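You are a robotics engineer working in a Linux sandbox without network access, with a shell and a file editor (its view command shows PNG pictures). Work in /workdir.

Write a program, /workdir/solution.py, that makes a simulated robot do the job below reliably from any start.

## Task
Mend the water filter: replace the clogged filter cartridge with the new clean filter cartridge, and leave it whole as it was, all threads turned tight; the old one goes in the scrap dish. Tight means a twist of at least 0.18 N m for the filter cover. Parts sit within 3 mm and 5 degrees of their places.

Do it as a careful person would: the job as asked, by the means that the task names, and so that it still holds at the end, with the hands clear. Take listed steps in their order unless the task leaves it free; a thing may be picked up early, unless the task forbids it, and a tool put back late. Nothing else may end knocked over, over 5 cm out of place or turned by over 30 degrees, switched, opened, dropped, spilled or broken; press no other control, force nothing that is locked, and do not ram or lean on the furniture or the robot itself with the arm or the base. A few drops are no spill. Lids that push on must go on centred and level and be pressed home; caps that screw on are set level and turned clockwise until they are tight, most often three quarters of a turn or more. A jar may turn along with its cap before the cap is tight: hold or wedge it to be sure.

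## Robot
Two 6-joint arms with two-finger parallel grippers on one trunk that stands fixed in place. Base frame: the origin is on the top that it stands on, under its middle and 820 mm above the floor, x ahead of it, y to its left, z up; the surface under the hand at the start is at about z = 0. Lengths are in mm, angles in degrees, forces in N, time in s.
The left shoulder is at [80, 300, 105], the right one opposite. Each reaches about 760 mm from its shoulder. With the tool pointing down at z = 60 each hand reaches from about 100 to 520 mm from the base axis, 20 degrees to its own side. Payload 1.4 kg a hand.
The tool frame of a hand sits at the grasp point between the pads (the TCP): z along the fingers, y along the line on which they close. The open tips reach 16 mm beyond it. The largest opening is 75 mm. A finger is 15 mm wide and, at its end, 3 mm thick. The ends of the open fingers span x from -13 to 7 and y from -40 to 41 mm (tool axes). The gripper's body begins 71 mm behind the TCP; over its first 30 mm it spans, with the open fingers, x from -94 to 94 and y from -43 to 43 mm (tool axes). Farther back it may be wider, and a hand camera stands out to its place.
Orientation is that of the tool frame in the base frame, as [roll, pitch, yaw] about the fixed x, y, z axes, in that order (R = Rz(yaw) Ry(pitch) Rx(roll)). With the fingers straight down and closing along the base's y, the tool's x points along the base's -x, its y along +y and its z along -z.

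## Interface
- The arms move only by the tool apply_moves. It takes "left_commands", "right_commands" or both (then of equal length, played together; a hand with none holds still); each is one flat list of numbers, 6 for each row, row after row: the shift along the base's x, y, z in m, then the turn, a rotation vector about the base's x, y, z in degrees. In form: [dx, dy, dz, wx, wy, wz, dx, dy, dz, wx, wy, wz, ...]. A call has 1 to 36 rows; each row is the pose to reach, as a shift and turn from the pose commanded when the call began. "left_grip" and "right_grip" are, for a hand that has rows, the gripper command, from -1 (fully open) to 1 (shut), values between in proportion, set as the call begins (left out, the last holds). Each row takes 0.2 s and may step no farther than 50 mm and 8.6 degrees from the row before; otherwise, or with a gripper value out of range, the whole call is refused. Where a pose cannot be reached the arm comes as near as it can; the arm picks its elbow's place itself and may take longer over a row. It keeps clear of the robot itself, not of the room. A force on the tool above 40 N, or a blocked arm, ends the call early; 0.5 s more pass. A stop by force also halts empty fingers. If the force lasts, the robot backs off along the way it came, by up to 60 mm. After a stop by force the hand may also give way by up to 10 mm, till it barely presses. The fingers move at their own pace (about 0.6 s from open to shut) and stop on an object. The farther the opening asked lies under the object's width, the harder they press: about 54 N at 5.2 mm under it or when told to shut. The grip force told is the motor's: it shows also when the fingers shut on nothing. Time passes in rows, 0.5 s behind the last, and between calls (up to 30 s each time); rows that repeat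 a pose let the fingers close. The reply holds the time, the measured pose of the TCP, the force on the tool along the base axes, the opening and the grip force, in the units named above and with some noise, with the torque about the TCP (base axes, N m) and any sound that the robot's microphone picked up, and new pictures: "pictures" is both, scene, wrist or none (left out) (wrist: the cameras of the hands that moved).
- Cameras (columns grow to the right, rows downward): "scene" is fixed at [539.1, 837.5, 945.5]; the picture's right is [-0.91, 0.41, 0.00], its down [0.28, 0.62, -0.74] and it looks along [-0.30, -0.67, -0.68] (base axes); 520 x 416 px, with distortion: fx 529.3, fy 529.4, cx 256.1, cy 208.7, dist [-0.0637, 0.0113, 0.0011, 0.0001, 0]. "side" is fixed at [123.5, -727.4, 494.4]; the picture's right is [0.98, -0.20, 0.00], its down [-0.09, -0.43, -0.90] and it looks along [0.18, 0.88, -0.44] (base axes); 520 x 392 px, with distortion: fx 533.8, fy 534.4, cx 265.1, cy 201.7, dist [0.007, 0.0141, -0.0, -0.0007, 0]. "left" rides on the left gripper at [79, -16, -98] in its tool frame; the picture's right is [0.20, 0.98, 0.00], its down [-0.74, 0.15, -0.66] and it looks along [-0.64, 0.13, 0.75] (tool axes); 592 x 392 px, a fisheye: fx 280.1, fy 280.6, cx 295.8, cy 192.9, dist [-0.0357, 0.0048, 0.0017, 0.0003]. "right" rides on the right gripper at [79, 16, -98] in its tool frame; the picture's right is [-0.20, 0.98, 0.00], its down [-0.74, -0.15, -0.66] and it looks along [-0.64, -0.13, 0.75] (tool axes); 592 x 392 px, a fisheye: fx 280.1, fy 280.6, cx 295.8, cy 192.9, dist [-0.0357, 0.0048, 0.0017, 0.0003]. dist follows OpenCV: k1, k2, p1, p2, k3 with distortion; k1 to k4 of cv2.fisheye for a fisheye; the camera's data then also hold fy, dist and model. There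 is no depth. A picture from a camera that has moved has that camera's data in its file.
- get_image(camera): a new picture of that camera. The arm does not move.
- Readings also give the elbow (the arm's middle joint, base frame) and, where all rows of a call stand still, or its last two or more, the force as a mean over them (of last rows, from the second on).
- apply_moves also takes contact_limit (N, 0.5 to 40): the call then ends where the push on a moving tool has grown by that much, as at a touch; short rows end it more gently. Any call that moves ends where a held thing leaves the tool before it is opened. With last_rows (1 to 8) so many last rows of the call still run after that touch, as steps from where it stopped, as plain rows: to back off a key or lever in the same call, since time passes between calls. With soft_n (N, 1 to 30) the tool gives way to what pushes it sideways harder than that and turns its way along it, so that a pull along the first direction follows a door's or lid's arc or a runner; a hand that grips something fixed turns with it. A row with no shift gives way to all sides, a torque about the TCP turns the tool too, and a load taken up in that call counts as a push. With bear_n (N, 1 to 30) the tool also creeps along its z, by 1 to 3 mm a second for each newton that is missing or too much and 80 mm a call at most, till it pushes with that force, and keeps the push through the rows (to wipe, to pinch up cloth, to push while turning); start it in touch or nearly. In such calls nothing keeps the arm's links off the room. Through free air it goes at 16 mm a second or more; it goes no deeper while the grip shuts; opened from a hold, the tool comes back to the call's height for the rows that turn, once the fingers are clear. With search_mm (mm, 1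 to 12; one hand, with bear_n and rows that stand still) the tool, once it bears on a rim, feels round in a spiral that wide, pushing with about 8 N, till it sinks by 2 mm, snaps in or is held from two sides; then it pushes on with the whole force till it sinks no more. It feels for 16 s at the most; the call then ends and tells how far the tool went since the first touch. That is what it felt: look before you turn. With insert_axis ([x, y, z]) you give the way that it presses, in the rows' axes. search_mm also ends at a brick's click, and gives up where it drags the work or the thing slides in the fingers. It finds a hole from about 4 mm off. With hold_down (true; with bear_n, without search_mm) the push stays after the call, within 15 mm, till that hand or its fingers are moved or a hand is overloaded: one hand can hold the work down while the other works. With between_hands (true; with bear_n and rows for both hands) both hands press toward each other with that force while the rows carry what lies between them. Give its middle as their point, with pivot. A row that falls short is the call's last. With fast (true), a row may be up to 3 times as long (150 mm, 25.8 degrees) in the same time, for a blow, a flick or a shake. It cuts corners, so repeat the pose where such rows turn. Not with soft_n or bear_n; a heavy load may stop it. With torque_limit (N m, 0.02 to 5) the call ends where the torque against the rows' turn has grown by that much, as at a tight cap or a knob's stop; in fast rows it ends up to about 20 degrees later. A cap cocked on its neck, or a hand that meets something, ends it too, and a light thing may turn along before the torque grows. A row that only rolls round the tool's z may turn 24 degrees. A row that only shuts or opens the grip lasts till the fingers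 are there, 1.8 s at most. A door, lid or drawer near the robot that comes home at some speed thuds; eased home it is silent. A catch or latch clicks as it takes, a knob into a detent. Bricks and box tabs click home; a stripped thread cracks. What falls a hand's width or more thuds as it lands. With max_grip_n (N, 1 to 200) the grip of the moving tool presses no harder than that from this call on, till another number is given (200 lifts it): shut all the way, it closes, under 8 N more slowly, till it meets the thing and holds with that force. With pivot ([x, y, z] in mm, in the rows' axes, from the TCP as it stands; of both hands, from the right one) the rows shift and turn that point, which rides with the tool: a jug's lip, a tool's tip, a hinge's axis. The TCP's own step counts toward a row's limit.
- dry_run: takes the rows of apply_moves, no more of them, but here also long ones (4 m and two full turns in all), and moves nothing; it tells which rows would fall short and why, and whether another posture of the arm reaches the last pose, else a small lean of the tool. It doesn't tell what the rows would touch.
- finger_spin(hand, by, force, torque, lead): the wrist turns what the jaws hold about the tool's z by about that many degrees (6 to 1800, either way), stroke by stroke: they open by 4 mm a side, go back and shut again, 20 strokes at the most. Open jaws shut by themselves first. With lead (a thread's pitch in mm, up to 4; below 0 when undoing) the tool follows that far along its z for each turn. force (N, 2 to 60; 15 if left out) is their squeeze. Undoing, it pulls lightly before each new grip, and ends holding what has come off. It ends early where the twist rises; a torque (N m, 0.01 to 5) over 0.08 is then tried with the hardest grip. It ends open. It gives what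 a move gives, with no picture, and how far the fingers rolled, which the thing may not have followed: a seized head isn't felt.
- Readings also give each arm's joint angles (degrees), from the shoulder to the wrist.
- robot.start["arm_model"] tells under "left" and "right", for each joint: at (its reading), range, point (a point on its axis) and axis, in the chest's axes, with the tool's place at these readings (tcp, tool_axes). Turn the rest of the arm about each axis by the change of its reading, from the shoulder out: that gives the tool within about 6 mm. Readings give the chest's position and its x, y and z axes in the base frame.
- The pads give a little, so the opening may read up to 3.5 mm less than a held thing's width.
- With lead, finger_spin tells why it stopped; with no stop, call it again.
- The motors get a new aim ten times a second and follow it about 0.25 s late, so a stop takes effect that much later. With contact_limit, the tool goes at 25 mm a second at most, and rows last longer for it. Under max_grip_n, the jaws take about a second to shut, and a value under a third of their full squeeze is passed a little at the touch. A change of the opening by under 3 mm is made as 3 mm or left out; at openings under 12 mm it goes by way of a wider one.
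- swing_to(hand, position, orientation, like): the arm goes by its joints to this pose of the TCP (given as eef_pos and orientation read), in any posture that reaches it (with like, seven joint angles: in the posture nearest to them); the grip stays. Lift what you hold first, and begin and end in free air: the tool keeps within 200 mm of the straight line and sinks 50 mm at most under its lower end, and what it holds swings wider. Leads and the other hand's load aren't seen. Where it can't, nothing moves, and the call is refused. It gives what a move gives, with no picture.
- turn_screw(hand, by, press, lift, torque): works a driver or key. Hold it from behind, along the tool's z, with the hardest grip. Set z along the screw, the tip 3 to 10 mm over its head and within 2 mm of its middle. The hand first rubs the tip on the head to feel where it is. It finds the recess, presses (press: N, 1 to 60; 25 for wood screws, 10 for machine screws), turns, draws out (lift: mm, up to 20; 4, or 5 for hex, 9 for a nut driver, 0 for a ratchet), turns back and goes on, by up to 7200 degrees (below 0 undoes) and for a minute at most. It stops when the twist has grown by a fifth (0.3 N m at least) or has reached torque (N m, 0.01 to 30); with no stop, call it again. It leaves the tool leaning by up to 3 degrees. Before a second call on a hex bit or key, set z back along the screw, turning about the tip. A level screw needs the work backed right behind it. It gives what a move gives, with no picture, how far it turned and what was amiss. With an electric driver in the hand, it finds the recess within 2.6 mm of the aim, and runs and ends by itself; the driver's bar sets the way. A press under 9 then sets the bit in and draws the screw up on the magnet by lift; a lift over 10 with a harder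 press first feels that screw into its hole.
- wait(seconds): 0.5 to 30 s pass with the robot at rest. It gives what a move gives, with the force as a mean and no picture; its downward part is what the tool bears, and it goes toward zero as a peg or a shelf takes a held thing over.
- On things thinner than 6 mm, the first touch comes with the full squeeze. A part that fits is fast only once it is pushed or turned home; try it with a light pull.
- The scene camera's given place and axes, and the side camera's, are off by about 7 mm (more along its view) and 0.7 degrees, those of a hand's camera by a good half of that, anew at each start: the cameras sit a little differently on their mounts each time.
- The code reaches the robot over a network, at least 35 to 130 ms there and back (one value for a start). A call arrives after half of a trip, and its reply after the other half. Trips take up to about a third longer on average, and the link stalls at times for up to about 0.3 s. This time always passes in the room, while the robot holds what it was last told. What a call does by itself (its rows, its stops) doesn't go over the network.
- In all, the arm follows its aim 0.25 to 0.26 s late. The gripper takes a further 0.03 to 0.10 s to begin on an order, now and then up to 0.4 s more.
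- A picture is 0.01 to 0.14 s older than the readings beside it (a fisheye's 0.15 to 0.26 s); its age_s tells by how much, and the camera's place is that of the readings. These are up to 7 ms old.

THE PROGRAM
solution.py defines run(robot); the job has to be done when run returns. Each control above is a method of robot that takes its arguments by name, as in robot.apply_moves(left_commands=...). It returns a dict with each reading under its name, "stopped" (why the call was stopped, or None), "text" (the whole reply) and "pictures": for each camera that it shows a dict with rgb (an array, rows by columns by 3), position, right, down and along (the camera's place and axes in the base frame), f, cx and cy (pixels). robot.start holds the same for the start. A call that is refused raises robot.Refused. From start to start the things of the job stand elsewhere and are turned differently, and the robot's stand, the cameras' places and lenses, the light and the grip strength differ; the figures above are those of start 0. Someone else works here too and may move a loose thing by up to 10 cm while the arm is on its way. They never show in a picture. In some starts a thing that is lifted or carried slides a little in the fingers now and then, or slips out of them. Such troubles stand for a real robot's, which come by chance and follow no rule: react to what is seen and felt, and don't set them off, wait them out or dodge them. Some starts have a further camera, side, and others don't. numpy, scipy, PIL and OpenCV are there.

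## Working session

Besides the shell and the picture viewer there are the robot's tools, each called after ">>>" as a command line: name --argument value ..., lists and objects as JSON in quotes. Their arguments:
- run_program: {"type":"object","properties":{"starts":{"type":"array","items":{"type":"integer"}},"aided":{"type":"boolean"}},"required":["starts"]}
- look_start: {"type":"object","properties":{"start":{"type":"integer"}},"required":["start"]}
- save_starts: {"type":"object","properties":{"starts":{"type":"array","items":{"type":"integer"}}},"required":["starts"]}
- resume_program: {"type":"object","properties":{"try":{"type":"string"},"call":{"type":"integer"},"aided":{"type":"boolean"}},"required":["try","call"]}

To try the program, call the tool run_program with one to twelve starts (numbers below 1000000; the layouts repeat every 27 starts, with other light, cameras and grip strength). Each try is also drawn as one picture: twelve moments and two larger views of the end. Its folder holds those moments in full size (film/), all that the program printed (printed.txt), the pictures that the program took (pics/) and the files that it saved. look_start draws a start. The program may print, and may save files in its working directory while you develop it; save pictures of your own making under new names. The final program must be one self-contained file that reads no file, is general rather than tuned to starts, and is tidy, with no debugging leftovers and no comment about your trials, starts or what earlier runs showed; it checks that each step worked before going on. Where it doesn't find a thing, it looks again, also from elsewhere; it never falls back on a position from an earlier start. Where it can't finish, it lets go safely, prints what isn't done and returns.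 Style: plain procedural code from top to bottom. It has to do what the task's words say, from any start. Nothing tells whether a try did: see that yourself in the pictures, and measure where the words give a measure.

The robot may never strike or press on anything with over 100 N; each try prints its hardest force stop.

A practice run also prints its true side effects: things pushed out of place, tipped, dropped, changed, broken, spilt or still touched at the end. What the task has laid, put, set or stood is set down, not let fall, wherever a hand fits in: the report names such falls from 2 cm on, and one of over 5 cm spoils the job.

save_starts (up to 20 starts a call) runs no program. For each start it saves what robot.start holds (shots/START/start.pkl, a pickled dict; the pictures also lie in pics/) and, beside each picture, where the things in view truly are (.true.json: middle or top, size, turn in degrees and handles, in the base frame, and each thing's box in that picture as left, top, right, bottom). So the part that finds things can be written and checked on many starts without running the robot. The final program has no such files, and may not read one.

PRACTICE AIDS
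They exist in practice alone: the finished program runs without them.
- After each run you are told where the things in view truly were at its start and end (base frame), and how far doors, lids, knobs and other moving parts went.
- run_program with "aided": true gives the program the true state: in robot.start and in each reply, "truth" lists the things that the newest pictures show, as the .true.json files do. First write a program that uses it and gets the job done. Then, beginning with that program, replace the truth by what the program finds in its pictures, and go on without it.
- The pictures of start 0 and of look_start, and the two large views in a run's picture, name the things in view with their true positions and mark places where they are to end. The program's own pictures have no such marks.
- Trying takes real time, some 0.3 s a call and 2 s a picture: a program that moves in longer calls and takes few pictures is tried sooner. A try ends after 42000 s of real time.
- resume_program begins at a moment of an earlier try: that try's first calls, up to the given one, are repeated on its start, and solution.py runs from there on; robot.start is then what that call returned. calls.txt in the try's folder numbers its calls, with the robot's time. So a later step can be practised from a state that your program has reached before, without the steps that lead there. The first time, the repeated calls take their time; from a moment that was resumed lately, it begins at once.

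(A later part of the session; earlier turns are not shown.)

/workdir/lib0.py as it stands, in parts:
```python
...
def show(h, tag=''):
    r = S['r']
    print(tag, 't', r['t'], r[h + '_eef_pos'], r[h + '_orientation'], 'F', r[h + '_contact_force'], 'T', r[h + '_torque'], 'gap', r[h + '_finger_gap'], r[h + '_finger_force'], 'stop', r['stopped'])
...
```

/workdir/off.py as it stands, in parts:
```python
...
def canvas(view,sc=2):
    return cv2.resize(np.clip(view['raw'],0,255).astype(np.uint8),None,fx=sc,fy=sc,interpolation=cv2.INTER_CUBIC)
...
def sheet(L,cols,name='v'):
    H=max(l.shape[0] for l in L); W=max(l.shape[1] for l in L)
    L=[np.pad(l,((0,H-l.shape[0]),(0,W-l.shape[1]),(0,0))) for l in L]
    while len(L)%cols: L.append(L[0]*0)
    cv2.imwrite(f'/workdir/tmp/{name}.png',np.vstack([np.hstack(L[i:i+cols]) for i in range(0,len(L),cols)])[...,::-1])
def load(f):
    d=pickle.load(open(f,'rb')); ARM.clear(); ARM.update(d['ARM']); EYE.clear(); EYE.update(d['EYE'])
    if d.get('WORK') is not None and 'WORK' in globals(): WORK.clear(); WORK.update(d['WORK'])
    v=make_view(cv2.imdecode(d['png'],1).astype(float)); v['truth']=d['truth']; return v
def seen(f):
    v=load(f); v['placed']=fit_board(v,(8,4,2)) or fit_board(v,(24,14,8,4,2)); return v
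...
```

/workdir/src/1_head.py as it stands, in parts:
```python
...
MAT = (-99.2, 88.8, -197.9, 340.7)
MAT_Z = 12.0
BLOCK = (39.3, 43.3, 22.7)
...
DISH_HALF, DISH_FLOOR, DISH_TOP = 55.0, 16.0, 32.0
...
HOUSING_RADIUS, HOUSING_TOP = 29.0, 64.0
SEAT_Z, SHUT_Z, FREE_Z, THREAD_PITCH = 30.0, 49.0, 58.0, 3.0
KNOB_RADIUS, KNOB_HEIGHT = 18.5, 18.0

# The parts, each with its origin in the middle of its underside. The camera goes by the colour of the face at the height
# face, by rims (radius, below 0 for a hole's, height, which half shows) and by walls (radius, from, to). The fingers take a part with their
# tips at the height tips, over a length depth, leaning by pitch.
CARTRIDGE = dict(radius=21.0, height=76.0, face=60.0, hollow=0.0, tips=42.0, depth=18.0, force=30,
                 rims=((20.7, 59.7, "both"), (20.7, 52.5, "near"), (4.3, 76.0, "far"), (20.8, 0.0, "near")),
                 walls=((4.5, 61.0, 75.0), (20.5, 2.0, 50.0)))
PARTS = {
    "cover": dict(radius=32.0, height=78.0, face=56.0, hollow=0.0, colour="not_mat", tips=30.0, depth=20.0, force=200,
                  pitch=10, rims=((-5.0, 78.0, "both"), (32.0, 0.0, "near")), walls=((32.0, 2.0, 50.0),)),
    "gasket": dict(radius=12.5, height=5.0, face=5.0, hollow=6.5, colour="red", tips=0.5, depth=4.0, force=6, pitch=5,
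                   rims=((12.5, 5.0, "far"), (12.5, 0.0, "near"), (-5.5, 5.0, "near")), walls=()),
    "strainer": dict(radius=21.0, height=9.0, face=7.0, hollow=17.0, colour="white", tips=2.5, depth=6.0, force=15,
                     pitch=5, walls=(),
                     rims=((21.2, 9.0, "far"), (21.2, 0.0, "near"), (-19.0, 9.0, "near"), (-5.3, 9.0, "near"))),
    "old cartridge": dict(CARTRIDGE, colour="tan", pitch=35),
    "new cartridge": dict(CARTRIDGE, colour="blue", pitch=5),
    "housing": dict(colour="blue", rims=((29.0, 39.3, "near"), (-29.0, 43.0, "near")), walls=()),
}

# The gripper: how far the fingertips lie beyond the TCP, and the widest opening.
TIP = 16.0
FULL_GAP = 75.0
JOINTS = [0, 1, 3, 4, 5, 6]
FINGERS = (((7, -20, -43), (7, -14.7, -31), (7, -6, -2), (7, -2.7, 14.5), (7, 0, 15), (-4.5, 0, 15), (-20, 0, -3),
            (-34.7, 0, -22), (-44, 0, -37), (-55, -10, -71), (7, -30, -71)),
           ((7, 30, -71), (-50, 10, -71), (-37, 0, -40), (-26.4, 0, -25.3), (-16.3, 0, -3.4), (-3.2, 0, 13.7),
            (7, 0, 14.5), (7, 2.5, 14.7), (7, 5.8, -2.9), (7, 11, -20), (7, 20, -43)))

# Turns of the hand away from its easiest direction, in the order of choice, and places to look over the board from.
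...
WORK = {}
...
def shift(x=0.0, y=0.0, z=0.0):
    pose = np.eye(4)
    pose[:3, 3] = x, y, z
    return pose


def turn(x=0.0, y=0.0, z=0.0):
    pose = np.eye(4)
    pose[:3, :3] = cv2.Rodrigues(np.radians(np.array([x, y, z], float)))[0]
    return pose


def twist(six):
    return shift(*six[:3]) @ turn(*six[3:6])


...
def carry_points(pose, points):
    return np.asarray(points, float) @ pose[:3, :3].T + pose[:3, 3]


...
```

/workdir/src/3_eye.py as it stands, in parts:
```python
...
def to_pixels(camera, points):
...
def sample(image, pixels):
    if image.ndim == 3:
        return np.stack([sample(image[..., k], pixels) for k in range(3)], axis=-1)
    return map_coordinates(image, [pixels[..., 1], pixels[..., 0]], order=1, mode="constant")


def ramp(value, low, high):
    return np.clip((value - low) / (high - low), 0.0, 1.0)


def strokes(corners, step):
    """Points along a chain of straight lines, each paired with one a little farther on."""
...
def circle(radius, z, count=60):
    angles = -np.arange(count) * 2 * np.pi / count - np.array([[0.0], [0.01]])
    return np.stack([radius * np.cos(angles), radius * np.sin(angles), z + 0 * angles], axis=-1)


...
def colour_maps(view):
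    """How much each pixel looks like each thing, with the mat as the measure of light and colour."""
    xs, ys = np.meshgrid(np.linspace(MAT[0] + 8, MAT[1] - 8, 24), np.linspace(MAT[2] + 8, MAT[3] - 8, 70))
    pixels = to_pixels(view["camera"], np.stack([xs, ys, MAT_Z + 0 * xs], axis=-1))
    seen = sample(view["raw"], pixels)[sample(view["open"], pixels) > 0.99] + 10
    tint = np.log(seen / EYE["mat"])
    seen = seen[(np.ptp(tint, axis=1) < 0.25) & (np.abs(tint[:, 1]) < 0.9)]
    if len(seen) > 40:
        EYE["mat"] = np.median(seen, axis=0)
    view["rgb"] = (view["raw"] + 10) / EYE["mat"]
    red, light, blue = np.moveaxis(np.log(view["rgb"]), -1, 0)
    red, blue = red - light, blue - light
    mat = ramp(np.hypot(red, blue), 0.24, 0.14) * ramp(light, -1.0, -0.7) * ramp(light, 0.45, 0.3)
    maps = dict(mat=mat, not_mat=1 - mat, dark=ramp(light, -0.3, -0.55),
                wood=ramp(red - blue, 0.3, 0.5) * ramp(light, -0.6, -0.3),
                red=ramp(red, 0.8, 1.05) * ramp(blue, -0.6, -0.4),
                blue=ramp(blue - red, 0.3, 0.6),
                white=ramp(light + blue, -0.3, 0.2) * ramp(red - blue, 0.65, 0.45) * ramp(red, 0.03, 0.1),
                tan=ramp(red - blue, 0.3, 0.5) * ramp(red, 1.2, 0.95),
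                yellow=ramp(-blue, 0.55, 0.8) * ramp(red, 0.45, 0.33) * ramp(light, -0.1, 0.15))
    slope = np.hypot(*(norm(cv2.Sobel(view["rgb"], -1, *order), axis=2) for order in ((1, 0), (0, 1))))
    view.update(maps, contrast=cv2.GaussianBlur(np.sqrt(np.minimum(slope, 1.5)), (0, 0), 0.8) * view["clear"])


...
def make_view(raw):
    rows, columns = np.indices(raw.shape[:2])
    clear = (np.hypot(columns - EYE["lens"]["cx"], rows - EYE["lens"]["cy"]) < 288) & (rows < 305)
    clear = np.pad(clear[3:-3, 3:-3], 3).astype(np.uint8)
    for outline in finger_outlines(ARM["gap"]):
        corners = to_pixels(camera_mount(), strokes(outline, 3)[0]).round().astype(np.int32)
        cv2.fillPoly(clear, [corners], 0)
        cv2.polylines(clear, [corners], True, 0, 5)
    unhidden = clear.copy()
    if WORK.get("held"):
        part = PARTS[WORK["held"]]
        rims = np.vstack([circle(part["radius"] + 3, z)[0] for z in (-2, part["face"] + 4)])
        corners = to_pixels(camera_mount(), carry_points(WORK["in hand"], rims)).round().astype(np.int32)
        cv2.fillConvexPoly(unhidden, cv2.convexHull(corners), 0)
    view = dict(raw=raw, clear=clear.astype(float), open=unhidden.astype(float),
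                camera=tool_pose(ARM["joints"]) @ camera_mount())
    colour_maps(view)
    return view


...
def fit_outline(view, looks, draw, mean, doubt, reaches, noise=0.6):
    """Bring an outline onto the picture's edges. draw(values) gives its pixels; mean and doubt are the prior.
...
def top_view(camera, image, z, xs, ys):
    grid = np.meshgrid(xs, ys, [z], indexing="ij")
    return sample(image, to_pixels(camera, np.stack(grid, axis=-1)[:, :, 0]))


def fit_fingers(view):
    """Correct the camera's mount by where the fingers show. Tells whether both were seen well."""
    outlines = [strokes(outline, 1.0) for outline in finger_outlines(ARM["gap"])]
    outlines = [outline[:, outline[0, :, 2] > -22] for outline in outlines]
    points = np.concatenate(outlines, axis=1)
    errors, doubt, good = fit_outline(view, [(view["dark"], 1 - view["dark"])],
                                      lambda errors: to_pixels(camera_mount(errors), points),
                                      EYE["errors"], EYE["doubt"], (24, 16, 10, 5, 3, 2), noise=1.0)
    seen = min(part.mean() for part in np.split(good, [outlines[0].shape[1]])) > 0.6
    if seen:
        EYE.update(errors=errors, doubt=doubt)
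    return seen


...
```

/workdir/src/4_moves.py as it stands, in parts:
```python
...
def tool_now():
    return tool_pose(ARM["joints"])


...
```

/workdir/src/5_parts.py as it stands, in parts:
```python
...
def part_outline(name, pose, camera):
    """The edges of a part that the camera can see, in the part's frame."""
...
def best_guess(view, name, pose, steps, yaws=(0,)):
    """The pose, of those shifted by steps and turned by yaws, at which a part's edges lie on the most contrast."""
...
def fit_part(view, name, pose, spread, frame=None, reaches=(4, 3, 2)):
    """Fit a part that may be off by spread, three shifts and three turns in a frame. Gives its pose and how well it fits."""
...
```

View /workdir/tmp/v.png

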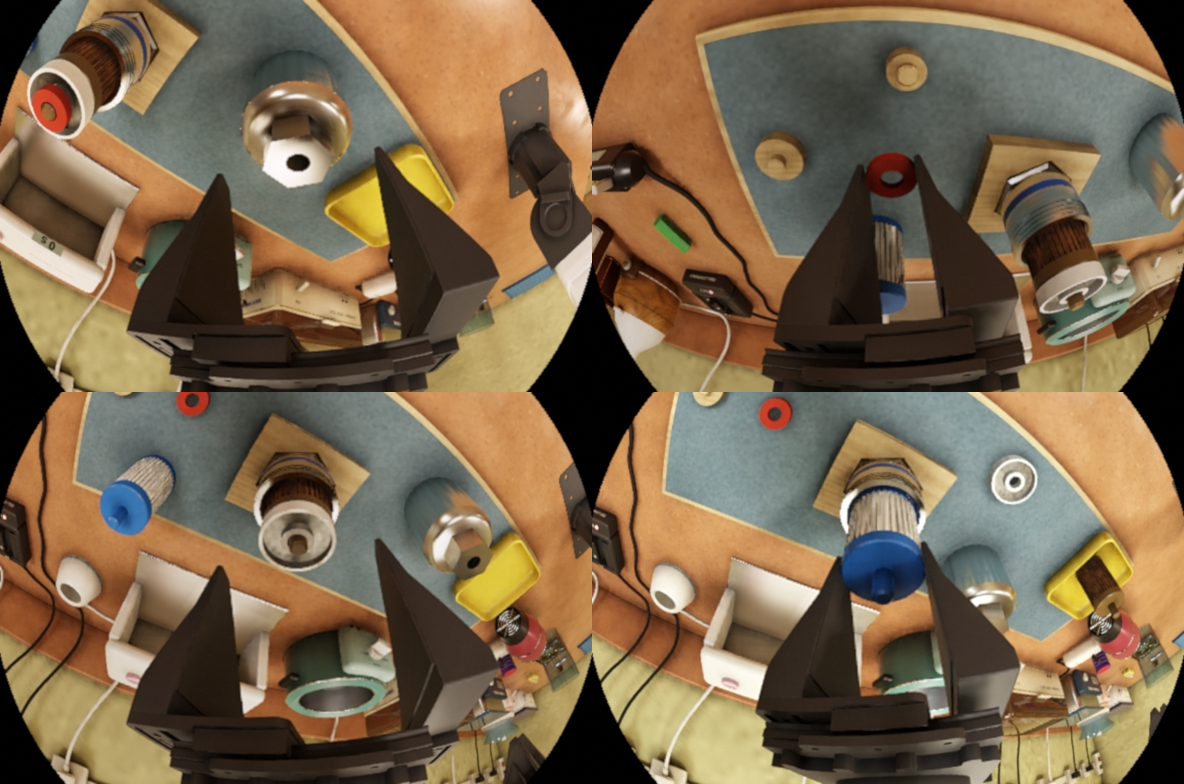

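```bash
cd /workdir && cat >> off.py <<'EOF'
TN={'filter cover':'cover','clean filter cartridge':'new cartridge','clogged filter cartridge':'old cartridge','mesh strainer':'strainer','filter gasket':'gasket'}
def true_board(run):
    A={}
    for f in sorted(glob.glob(run+'/w*.pkl'))[:4]:
        for x in pickle.load(open(f,'rb'))['truth'] or []: A[x['name']]=np.array(x.get('centre',[0,0,0]),float)
    c,d=A['filter cover'],A['scrap dish']
    return shift(*c[:2])@turn(z=np.degrees(np.arctan2(*(d-c)[1::-1])-np.arctan2(272.1,-43)))
def truths(v,B):
    return {TN[x['name']]:(carry_points(inv(B),x['centre']),x) for x in v['truth'] or [] if x['name'] in TN}
EOF
cat > t6.py <<'EOF'
from off import *
first=True
for run in sorted(glob.glob('runs/021_start*'))+['runs/019_start0']:
    B=true_board(run); last={}; held={}
    for f in sorted(glob.glob(run+'/w*.pkl')):
        d=pickle.load(open(f,'rb'))
        if d['WORK'].get('held'): held[d['WORK']['held']]=1
        for n,(p,x) in truths(d,B).items():
            if first: print(x); first=False
            if n in last and norm(p-last[n])>4 and not held.get(n): print(f,n,last[n],'->',p)
            last[n]=p; held[n]=d['WORK'].get('held')==n
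EOF
python3 t6.py; grep -h "spot_part cover" runs/021*/log.txt | grep -c None;  grep -h "spot_part" runs/021*/log.txt | grep None | cut -d']' -f2 | sort | uniq -c; for n in cover gasket strainer "old cartridge" "new cartridge"; do echo $n; grep -h "check_hold.* $n in hand" runs/021*/log.txt | awk '{print $5}' | sort -n | tr '\n' ' '; echo; done; grep -h stroke runs/021*/log.txt | sed 's/.*\] \([0-9.]*\) gap.*/\1/' | sort -n | head -20 | tr '\n' ' '
```

```text
{'name': 'clean filter cartridge', 'centre': [320.0, -202.0, 50.0], 'size': [42.0, 42.0, 76.0], 'yaw': -97.0, 'tilt': 0, 'foot_top_z': [12.0, 88.0]}
2
      2  spot_part cover -> None
     13  spot_part old cartridge -> None
      2  spot_part strainer -> None
cover
0.41 0.43 0.53 0.54 0.54 0.55 0.56 0.57 0.57 0.57 0.59 0.59 0.60 0.60 0.61 0.62 0.62 0.62 0.65 0.66 0.67 0.67 0.69 0.69 0.69 0.71 0.73 0.73 0.73 0.73 0.73 0.74 0.74 0.76 0.77 0.78 
gasket
0.59 0.61 0.62 0.62 0.65 0.68 0.68 0.68 0.71 0.71 0.76 0.76 0.78 0.79 0.79 0.79 0.82 0.82 0.84 0.86 0.86 0.86 0.88 0.89 0.89 0.90 0.92 0.93 0.93 0.93 0.94 0.95 0.95 0.95 0.95 0.95 0.95 0.97 
strainer
0.83 0.84 0.85 0.86 0.87 0.88 0.89 0.89 0.89 0.93 0.93 0.93 0.95 0.95 0.95 0.95 0.96 0.96 0.96 0.96 0.96 0.96 0.96 0.96 0.96 0.96 0.97 0.97 0.97 0.97 0.97 0.99 0.99 0.99 0.99 0.99 0.99 0.99 1.00 
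old cartridge
0.49 0.53 0.54 0.55 0.56 0.59 0.61 0.64 0.65 0.68 0.68 0.70 0.71 0.75 
new cartridge
0.33 0.36 0.36 0.38 0.39 0.41 0.58 0.60 0.64 0.64 0.68 0.71 0.71 0.73 0.73 0.74 0.75 0.76 0.76 0.78 0.78 0.78 0.79 0.79 0.80 0.81 0.82 0.83 0.83 0.84 
0.6 0.61 0.61 0.63 0.63 0.63 0.64 0.64 0.65 0.65 0.65 0.66 0.66 0.66 0.66 0.67 0.67 0.67 0.67 0.68 
```

```bash
cd /workdir && grep -B1 -A2 "spot_part strainer -> None" runs/021*/log.txt | cut -c1-150; cat > t7.py <<'EOF'
from off import *
import re
rows=[[],[],[],[]]
for run in sorted(glob.glob('runs/021_start*')):
    log=open(run+'/log.txt').read()
    def views(pat): return [int(m) for m in re.findall(r'view (\d+) by[^\n]*\n(?:[^\n]*BOARD[^\n]*\n)?[^\n]*'+pat,log)]
    for r,(name,pat,k) in enumerate((('cover','spot_part cover',1),('old cartridge','spot_part old',0),('old cartridge','spot_part old',1),('strainer','spot_part strainer',0))):
        V=views(pat)
        if len(V)<=k: rows[r].append(np.zeros((10,10,3),np.uint8)); continue
        v=seen(f'{run}/w{V[k]:03d}.pkl'); p=WORK['at'][name]
        f,s=fit_part(v,name,p,[2,2,0,.5,.5,3*(name=='cover')])
        im=canvas(v,1); o=part_outline(name,f,v['camera'])[0]; px=to_pixels(v['camera'],carry_points(f,o)); c=((px.max(0)+px.min(0))/2).astype(int); h=85
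        im=np.pad(im,((h,h),(h,h),(0,0)))[c[1]:c[1]+2*h,c[0]:c[0]+2*h].copy(); cv2.putText(im,f'{run[14:]} {s:.2f}',(2,14),0,0.5,(255,0,255),1); rows[r].append(im)
sheet(sum(rows,[]),8)
EOF
python3 t7.py
```

```text
runs/021_start12/log.txt-[513 c341] view 41 by let_go tool [ -2.4  -2.6 124.9] gap 56.2 clean:[239, -52, 68]t0 mesh strainer:[238, -52, 95]t0 gasket:[
runs/021_start12/log.txt:[513 c341] spot_part strainer -> None
runs/021_start12/log.txt-[513 c341] let_go -> None
runs/021_start12/log.txt-[516 c343]   follow 5 free d [-0.  0. -3.  3. -0. -0.] e [-0.03 -0.07  0.19  0.09 -0.01 -0.02] mm [-0.6 -1.  -0.3] lag [0.47 
--
runs/021_start2/log.txt-[514 c336] view 42 by let_go tool [ -4.5  -1.2 128.5] gap 55.8 clean:[306, -85, 68]t0 mesh strainer:[306, -85, 95]t0 gasket:[2
runs/021_start2/log.txt:[514 c336] spot_part strainer -> None
runs/021_start2/log.txt-[514 c336] let_go -> None
runs/021_start2/log.txt-[517 c338]   follow 5 free d [-0.  0. -2.  2. -0. -0.] e [-0.03 -0.22  0.54 -0.02  0.   -0.03] mm [-1.4 -1.5 -0.8] lag [0.37 1
```

View /workdir/tmp/v.png

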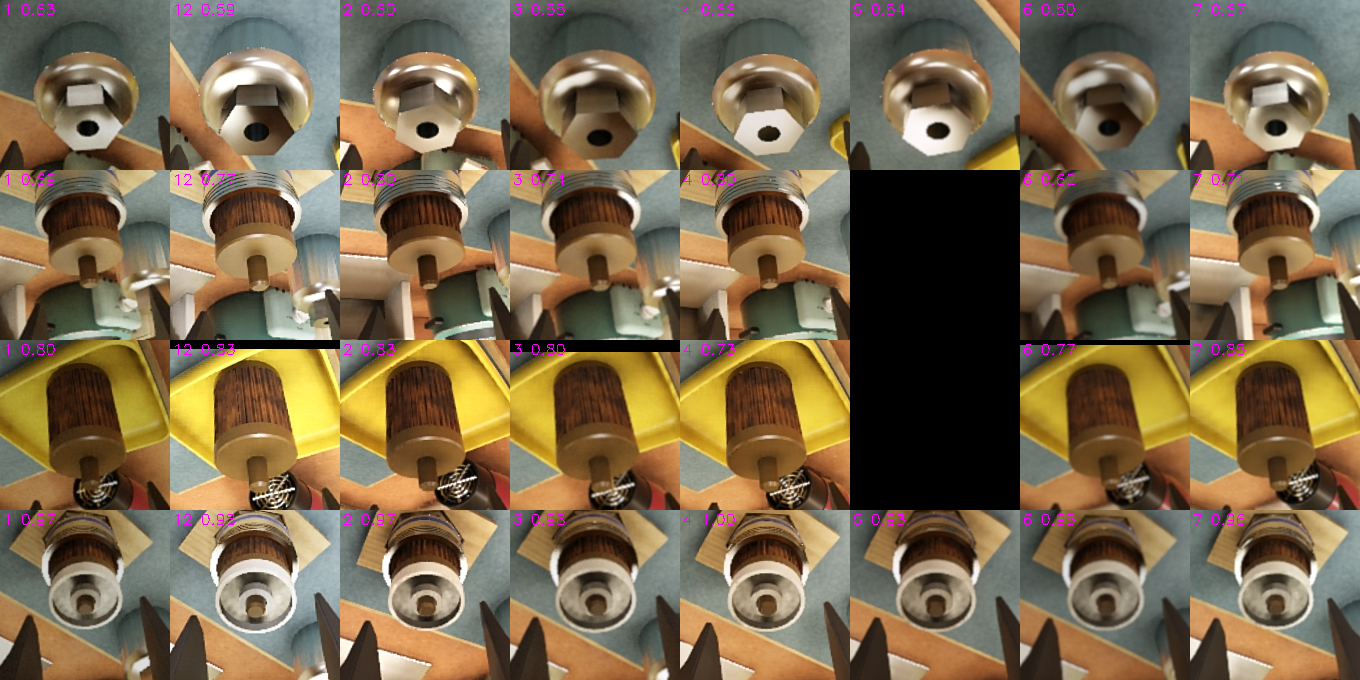

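```bash
cd /workdir && cat > t8.py <<'EOF'
from off import *
M={'new cartridge':[(13,60,0,1),(21,56,1,0),(21,40,1,0),(21,20,1,0),(21,2,1,0)],'old cartridge':[(13,60,0,1),(21,56,1,0),(21,44,1,0),(21,20,1,0)],
 'gasket':[(9,5,0,1)],'strainer':[(20,9,0,1),(6.7,9,0,1),(13,4,0,1)],'cover':[(2.5,78,0,1),(11,78,0,1),(25,58,0,1)]}
S={}
for run in sorted(glob.glob('runs/021_start*')):
    B=true_board(run)
    for f in sorted(glob.glob(run+'/w*.pkl'))[2::2]:
        v=seen(f); T=truths(v,B)
        for n,(p,x) in T.items():
            z=x['foot_top_z'][0]
            if z>20 and n!=WORK['held'] and not (n=='cover'): continue
            pose,s=fit_part(v,n,best_guess(v,n,shift(*p[:2],z),np.mgrid[-2:2.1:1,-2:2.1:1,0:1].reshape(3,-1).T,range(-30,30,6) if n=='cover' else (0,)),[1,1,1,.5,.5,3])
            if s<0.55: continue
            for m in M[n]:
                P=circle(m[0],m[1],24)[0]; N=np.c_[P[:,:2]/m[0]*m[2],m[3]+0*P[:,0]]; e=carry_points(inv(pose),v['camera'][:3,3])-P
                P=P[(N*e).sum(1)>0.3*norm(e,axis=1)]; px=to_pixels(v['camera'],carry_points(pose,P)); px=px[sample(v['open'] if n!=WORK['held'] else v['clear'],px)>0.99]
                if len(px)>3:
                    r,l,b=np.log(sample(v['rgb'],px)).T; S.setdefault((n,m),[]).append(np.c_[r-l,l,b-l])
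for k,L in S.items():
    A=np.vstack(L); print(k,len(L),*[nm+str(np.percentile(A[:,i],[5,25,50,75,95])) for i,nm in enumerate('rlb')])
EOF
time python3 t8.py
```

```text
('new cartridge', (13, 60, 0, 1)) 78 r[-0.64 -0.58 -0.52 -0.35 -0.15] l[-1.14 -0.48 -0.21 -0.09 -0.  ] b[0.28 0.36 0.41 0.46 0.54]
('new cartridge', (21, 56, 1, 0)) 79 r[-0.59 -0.51 -0.42 -0.32 -0.15] l[-1.1  -0.73 -0.58 -0.48 -0.36] b[0.32 0.4  0.44 0.47 0.51]
('new cartridge', (21, 40, 1, 0)) 79 r[0.13 0.16 0.18 0.21 0.28] l[-0.61 -0.09  0.1   0.2   0.29] b[-0.26 -0.16 -0.13 -0.09 -0.07]
('new cartridge', (21, 20, 1, 0)) 78 r[0.13 0.16 0.18 0.2  0.28] l[-0.82 -0.17  0.02  0.13  0.23] b[-0.24 -0.15 -0.12 -0.1  -0.07]
('new cartridge', (21, 2, 1, 0)) 75 r[-0.5  -0.37 -0.25 -0.14  0.45] l[-1.35 -1.   -0.84 -0.73 -0.37] b[-0.46  0.24  0.34  0.41  0.51]
('cover', (2.5, 78, 0, 1)) 125 r[0.03 0.22 0.33 0.4  0.58] l[-2.44 -2.28 -2.14 -1.97 -1.17] b[-0.41 -0.25 -0.15 -0.08  0.04]
('cover', (11, 78, 0, 1)) 131 r[0.09 0.22 0.29 0.33 0.5 ] l[-0.93 -0.51 -0.28 -0.01  0.44] b[-0.62 -0.54 -0.39 -0.29  0.02]
('cover', (25, 58, 0, 1)) 142 r[0.08 0.17 0.23 0.29 0.44] l[-1.56 -0.7  -0.2   0.13  0.53] b[-0.57 -0.39 -0.26 -0.1   0.02]
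('gasket', (9, 5, 0, 1)) 57 r[0.98 1.18 1.24 1.31 1.37] l[-1.99 -1.59 -0.91 -0.78 -0.54] b[-0.44 -0.41 -0.39 -0.35 -0.29]
('strainer', (20, 9, 0, 1)) 61 r[0.06 0.08 0.1  0.13 0.19] l[0.03 0.31 0.41 0.47 0.52] b[-0.14 -0.05 -0.01  0.01  0.02]
('strainer', (6.7, 9, 0, 1)) 61 r[0.07 0.09 0.1  0.15 0.22] l[-0.33  0.18  0.4   0.47  0.52] b[-0.18 -0.08 -0.01  0.01  0.03]
('strainer', (13, 4, 0, 1)) 61 r[0.1  0.14 0.16 0.2  0.28] l[-1.3  -0.47 -0.02  0.15  0.38] b[-0.26 -0.17 -0.12 -0.08 -0.  ]
('old cartridge', (21, 56, 1, 0)) 70 r[0.37 0.43 0.45 0.5  0.54] l[-0.87 -0.8  -0.75 -0.64 -0.45] b[-0.85 -0.68 -0.62 -0.58 -0.53]
('old cartridge', (21, 44, 1, 0)) 70 r[0.45 0.56 0.59 0.62 0.67] l[-1.44 -1.24 -1.09 -0.95 -0.69] b[-1.08 -0.59 -0.52 -0.47 -0.38]
('old cartridge', (21, 20, 1, 0)) 70 r[0.16 0.51 0.56 0.59 0.64] l[-1.57 -1.38 -1.23 -1.07 -0.48] b[-1.21 -0.56 -0.46 -0.39 -0.12]
('old cartridge', (13, 60, 0, 1)) 68 r[0.3  0.35 0.38 0.4  0.48] l[-0.97 -0.36 -0.24 -0.18 -0.09] b[-0.68 -0.64 -0.63 -0.6  -0.56]
real	0m26.924s
user	0m26.096s
sys	0m0.944s
```

```bash
cd /workdir && python3 - <<'EOF'
s=open('src/1_head.py').read()
i=s.index('# The parts, each'); j=s.index('# The gripper: how far')
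s=s[:i]+'''# The parts, each with its origin in the middle of its underside.
#   seat, entry: its height on the filter's axis, and that of what it must slip over or into on its way there
#   tips, depth, pitch, force: the fingertips' height on it, the length that they grip, their lean and their squeeze
#   face: the ring by which it is sought (colour, inner radius, outer radius, height)
#   rims: round edges (radius, below 0 for a hole's; height; which half shows); walls: (radius, from, to)
#   marks: circles of a known colour (colour, radius, height, whether on a wall); sure: the share of edges that must show
CARTRIDGE = dict(radius=21.0, height=76.0, seat=30.0, entry=HOUSING_TOP, tips=41.0, depth=19.0, force=30, sure=0.55,
                 rims=((20.7, 59.7, "both"), (20.7, 52.5, "near"), (4.3, 76.0, "far"), (20.8, 0.0, "near")),
                 walls=((4.5, 61.0, 75.0), (20.5, 2.0, 50.0)))
PARTS = {
    "cover": dict(radius=32.0, height=78.0, seat=58.0, entry=HOUSING_TOP, tips=30.0, depth=20.0, pitch=10, force=200,
                  face=("not mat", 0, 32, 56), rims=((-5.0, 78.0, "both"), (32.0, 0.0, "near")),
                  walls=((32.0, 2.0, 50.0),), sure=0.45,
                  marks=(("black", 2.5, 78, False), ("not mat", 25, 58, False), ("not black", 11, 78, False))),
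    "gasket": dict(radius=12.5, height=5.0, seat=99.0, entry=106.0, tips=0.5, depth=4.0, pitch=5, force=6,
                   face=("red", 6.5, 12.5, 5), rims=((12.5, 5.0, "far"), (12.5, 0.0, "near"), (-5.5, 5.0, "near")),
                   walls=(), marks=(("red", 9, 5, False),), sure=0.55),
    "strainer": dict(radius=21.0, height=9.0, seat=90.0, entry=106.0, tips=2.5, depth=6.0, pitch=5, force=15,
                     face=("white", 17, 21, 7), walls=(), sure=0.7,
                     rims=((21.2, 9.0, "far"), (21.2, 0.0, "near"), (-19.0, 9.0, "near"), (-5.3, 9.0, "near")),
                     marks=(("white", 20, 9, False), ("white", 6.7, 9, False))),
    "old cartridge": dict(CARTRIDGE, pitch=35, face=("brown", 0, 17, 25),
                          marks=(("tan", 13, 60, False), ("tan", 21, 56, True), ("brown", 21, 44, True))),
    "new cartridge": dict(CARTRIDGE, pitch=5, face=("blue", 0, 21, 60),
                          marks=(("blue", 13, 60, False), ("blue", 21, 56, True), ("not blue", 21, 44, True))),
}

'''+s[j:]
s=s.replace("SEAT_Z, SHUT_Z, FREE_Z, THREAD_PITCH = 30.0, 49.0, 58.0, 3.0","SHUT_Z, THREAD_PITCH = 49.0, 3.0")
open('src/1_head.py','w').write(s)

s=open('src/3_eye.py').read()
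s=s.replace('''    maps = dict(mat=mat, not_mat=1 - mat, dark=ramp(light, -0.3, -0.55),
''','''    maps = dict(mat=mat, dark=ramp(light, -0.3, -0.55), black=ramp(light, -1.2, -1.7),
                brown=ramp(light, -0.55, -0.85) * ramp(red, 0.3, 0.45) * ramp(red, 0.95, 0.8),
''')
s=s.replace('''    slope = np.hypot(*(norm(cv2''','''    maps.update({"not " + colour: 1 - share for colour, share in maps.items()})
    slope = np.hypot(*(norm(cv2''')
s=s.replace('[(view["dark"], 1 - view["dark"])]','[(view["dark"], view["not dark"])]')
s=s.replace('for z in (-2, part["face"] + 4)])','for z in (-2, min(part["height"], 60) + 4)])')
open('src/3_eye.py','w').write(s)
EOF
cat > src/5_parts.py <<'EOF'
# ---------------------------------------------------------------- finding the parts

def out_of_housing(points):
    return (norm(points[:, :2], axis=1) > HOUSING_RADIUS - 3) | (points[:, 2] > HOUSING_TOP + 6)


def part_outline(name, pose, camera):
    """The edges of a part that the camera can see, in the part's frame."""
    part, edges = PARTS[name], []
    *eye, eye_height = carry_points(inv(pose), camera[:3, 3])
    for radius, z, half in part["rims"]:
        points = circle(abs(radius), z, int(1.6 * abs(radius)) + 20)[::1 if radius * (eye_height - z) > 0 else -1]
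        near = (points[0, :, :2] * (eye - points[0, :, :2])).sum(axis=1) > 0
        if eye_height < z:
            half = "near" if z else "both"
        edges.append(points if half == "both" else points[:, near == (half == "near")])
    for radius, low, high in part["walls"]:
        for side in (-1, 1) if norm(eye) > 1.2 * radius else ():
            angle = np.arctan2(eye[1], eye[0]) + side * np.arccos(radius / norm(eye))
            ends = [(radius * np.cos(angle), radius * np.sin(angle), z) for z in (low, high)]
            edges.append(strokes(ends[::-side], 3.5))
    if name == "cover":
        top = circle(KNOB_RADIUS, part["height"], 6)[0]
        for first, last in zip(top, np.roll(top, -1, axis=0)):
            middle, down = (first + last)[:2] / 2, [0, 0, -KNOB_HEIGHT]
            facing = middle @ (eye - middle) > 0.15 * norm(middle) * norm(eye - middle)
            edges.append(strokes([first, last, last + down, first + down, first] if facing else [first, last], 2.5))
    edges = np.concatenate(edges, axis=1)
    return edges[:, out_of_housing(carry_points(pose, edges[0]))]


def colour_match(view, name, pose, steps):
    """How well the colours of a part's marks show, by the worst and the mean of them, for each shift of its pose."""
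    eye, shares = carry_points(inv(pose), view["camera"][:3, 3]), []
    for colour, radius, z, on_wall in PARTS[name]["marks"]:
        points = circle(radius, z, 16)[0]
        normals = points * [1, 1, 0] / radius if on_wall else [0, 0, 1]
        points = carry_points(pose, points[(normals * (eye - points)).sum(axis=1) > 0.25 * norm(eye - points, axis=1)])
        if out_of_housing(points).any():
            pixels = to_pixels(view["camera"], points[out_of_housing(points)] + steps[:, None])
            clear = sample(view["clear"], pixels)
            shares.append(((sample(view[colour], pixels) * clear).sum(axis=1) + 0.1) / (clear.sum(axis=1) + 0.25))
    return (np.min(shares, axis=0) + np.mean(shares, axis=0)) / 2 if shares else np.zeros(len(steps))


def grid(x, y, z, step):
    """Shifts of up to so much either way."""
    return np.mgrid[-x:x + 0.01:step, -y:y + 0.01:step, -z:z + 0.01:step].reshape(3, -1).T


def best_guess(view, name, poses, steps):
    """Of these poses, shifted by steps, the one at which a part's edges lie on the most contrast and its colours show."""
    best = (-1.0, poses[0])
    for pose in poses:
        points = carry_points(pose, part_outline(name, pose, view["camera"])[0])
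        scores = sample(view["contrast"], to_pixels(view["camera"], points + steps[:, None])).sum(axis=1)
        scores = scores / (len(points) + 1) + 0.25 * colour_match(view, name, pose, steps)
        if scores.max() > best[0]:
            best = scores.max(), shift(*steps[scores.argmax()]) @ pose
    return best[1]


def fit_part(view, name, pose, spread, frame=None):
    """Fit a part that may be off by spread: three shifts and three turns in a frame.

    Gives its pose, and a merit that is above 0 if this is the part."""
    part, frame = PARTS[name], shift(*pose[:3, 3]) if frame is None else frame
    outline = part_outline(name, pose, view["camera"])

    def placed(values):
        return frame @ twist(values) @ inv(frame) @ pose

    def draw(values):
        return to_pixels(view["camera"], carry_points(placed(values), outline))

    colour, clear = view[part["face"][0]], view["clear"]
    looks = [(0.4 * clear, clear), (0.6 * colour * clear, (1 - colour) * clear)]
    values, _, good = fit_outline(view, looks, draw, np.zeros(6), np.diag(np.square(spread) + 1e-6), (4, 3, 2))
    share = good.sum() / max((sample(clear, draw(values)[0]) > 0.5).sum(), 0.6 * len(good), 20)
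    colours = colour_match(view, name, placed(values), np.zeros((1, 3)))[0]
    view["debug"] = share, colours
    return placed(values), min(share - part["sure"], colours - 0.5)


def matches(view, colour, z, inside, outside, near, within):
    """Places on a level where a colour fills the pattern inside and not the one outside, the likeliest first."""
    half = len(inside) // 2
    steps = 2.0 * np.arange(-within // 2 - half, within // 2 + half + 1)
    table = top_view(view["camera"], (2 * view[colour] - 1) * view["open"], z, near[0] + steps, near[1] + steps)
    pattern = (inside / inside.sum() - outside / outside.sum()) / 2
    scores = cv2.matchTemplate(table.astype(np.float32), pattern.astype(np.float32), cv2.TM_CCORR)
    found = []
    while len(found) < 5 and scores.max() > 0.3:
        row, column = np.unravel_index(scores.argmax(), scores.shape)
        found.append((near[0] + steps[row + half], near[1] + steps[column + half]))
        scores[max(row - 8, 0):row + 9, max(column - 8, 0):column + 9] = -1
    return found


def spot_dish(view):
    """Note the dish's place, if it shows."""
    half = int(DISH_HALF / 2) + 10
    square = 2 * np.abs(np.mgrid[-half:half + 1, -half:half + 1]).max(axis=0)
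    found = matches(view, "yellow", DISH_TOP - 2, square < DISH_HALF, square > DISH_HALF + 4, MAT_MIDDLE, 340)
    if found:
        WORK["dish"] = np.array(found[0])


def ground(x, y):
    """The height of what a thing would stand on at a place."""
    if np.hypot(x, y) < HOUSING_RADIUS + 8:
        return HOUSING_TOP
    if abs(x) < BLOCK[0] and abs(y) < BLOCK[1]:
        return BLOCK[2]
    if "dish" in WORK and np.abs(WORK["dish"] - (x, y)).max() < DISH_HALF:
        return DISH_FLOOR
    return MAT_Z if MAT[0] - 6 < x < MAT[1] + 6 and MAT[2] - 6 < y < MAT[3] + 6 else 0.0


def spot_at(view, name, pose, rise=0.0):
    """Seek a part within some mm of a pose, and up to about rise off its height. Gives its pose and merit."""
    yaws = range(-30, 30, 6) if name == "cover" else (0,)
    guess = best_guess(view, name, [pose @ turn(z=yaw) for yaw in yaws], grid(8, 8, 0, 0.8))
    return fit_part(view, name, guess, [2, 2, rise, 0.5, 0.5, 5 * (name == "cover")])


def spot_standing(view, name, levels, near=MAT_MIDDLE, within=360):
    """Seek a part that stands upright on one of these levels. Gives its pose and merit."""
    colour, inner, outer, height = PARTS[name]["face"]
    half = int(PARTS[name]["radius"] / 2) + 6
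    radius = 2 * np.hypot(*np.mgrid[-half:half + 1, -half:half + 1])
    inside, outside = (radius >= inner) & (radius <= outer), np.abs(radius - PARTS[name]["radius"] - 6.5) < 3.5
    best = (None, 0.0)
    for level in levels:
        for x, y in matches(view, colour, level + height, inside, outside, near, within):
            if ground(x, y) == level:
                best = max(best, spot_at(view, name, shift(x, y, level)), key=merit_of)
    return best


def merit_of(found):
    return found[1]


EOF
sed -i 's/^MAT_Z = 12.0$/MAT_Z, MAT_MIDDLE = 12.0, (-5.0, 70.0)/' src/1_head.py
cat > t9.py <<'EOF'
from off import *
from multiprocessing import Pool
def one(run):
    B=true_board(run); out=[]
    F=sorted(glob.glob(run+'/w*.pkl'))
    for f in F[1:4]+F[13:56:2]:
        v=seen(f); T=truths(v,B); WORK.setdefault('dish',np.array([-43,272.]))
        for n in PARTS:
            if n==WORK['held']: continue
            p,m=spot_standing(v,n,(MAT_Z,BLOCK[2],DISH_FLOOR,0))
            t=T.get(n); low=t is not None and t[1]['foot_top_z'][0]<20
            if low:
                P=shift(*t[0][:2],t[1]['foot_top_z'][0]); vis=sample(v['open'],to_pixels(v['camera'],carry_points(P,part_outline(n,P,v['camera'])[0]))).mean(); d=norm(t[0]-v['camera'][:3,3])
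            if p is not None and not (low and norm(p[:2,3]-t[0][:2])<8): out.append(('FALSE',n,f[9:],p[:3,3],round(m,2),t and t[0]))
            elif low and vis>0.9 and d<280:
                if p is None: q=spot_at(v,n,P); out.append(('MISS',n,f[9:],round(d),round(q[1],2),np.array(v['debug'])))
                else: out.append(('hit',n,m))
            if t is not None and not low and n in WORK['at'] and max(WORK['at'][k][2,3] for k in WORK['at'] if k!=WORK['held'])==WORK['at'][n][2,3] and WORK['at']['cover'][2,3]<20 and not WORK['held'] and norm(tool_now()[:2,3])<15:
                out.append(('axis',n,spot_at(v,n,WORK['at'][n],2)[1]))
    return out
R=sum(Pool(2).map(one,sorted(glob.glob('runs/021_start*'))),[])
for r in R:
    if r[0] in('FALSE','MISS'): print(*r)
for k in ('hit','axis'):
  for n in PARTS:
    m=[r[2] for r in R if r[0]==k and r[1]==n]
    if m: print(k,n,len(m),np.percentile(m,[0,10,50]))
EOF
time OMP_NUM_THREADS=1 python3 t9.py > tmp/t9.txt; grep -c FALSE tmp/t9.txt; grep -c MISS tmp/t9.txt; sort tmp/t9.txt | cut -c1-130 | head -90
```

```text
0
6
MISS cover start4/w025.pkl 260 0.31 [0.9  0.81]
MISS cover start7/w025.pkl 271 -0.01 [0.85 0.49]
MISS gasket start4/w037.pkl 273 -0.05 [0.98 0.45]
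MISS old cartridge start12/w047.pkl 213 0.23 [0.86 0.73]
MISS strainer start4/w029.pkl 231 -0.37 [0.96 0.13]
MISS strainer start4/w035.pkl 237 -0.09 [0.97 0.41]
axis gasket 9 [0.19 0.28 0.34]
axis new cartridge 6 [0.22 0.22 0.28]
axis old cartridge 7 [0.07 0.12 0.19]
axis strainer 12 [-0.05 -0.03  0.09]
hit cover 17 [0.01 0.17 0.35]
hit gasket 11 [0.06 0.3  0.36]
hit new cartridge 54 [0.2  0.27 0.34]
hit old cartridge 4 [0.3  0.31 0.32]
hit strainer 30 [0.03 0.17 0.23]
real	1m7.341s
user	2m7.085s
sys	0m1.449s
```

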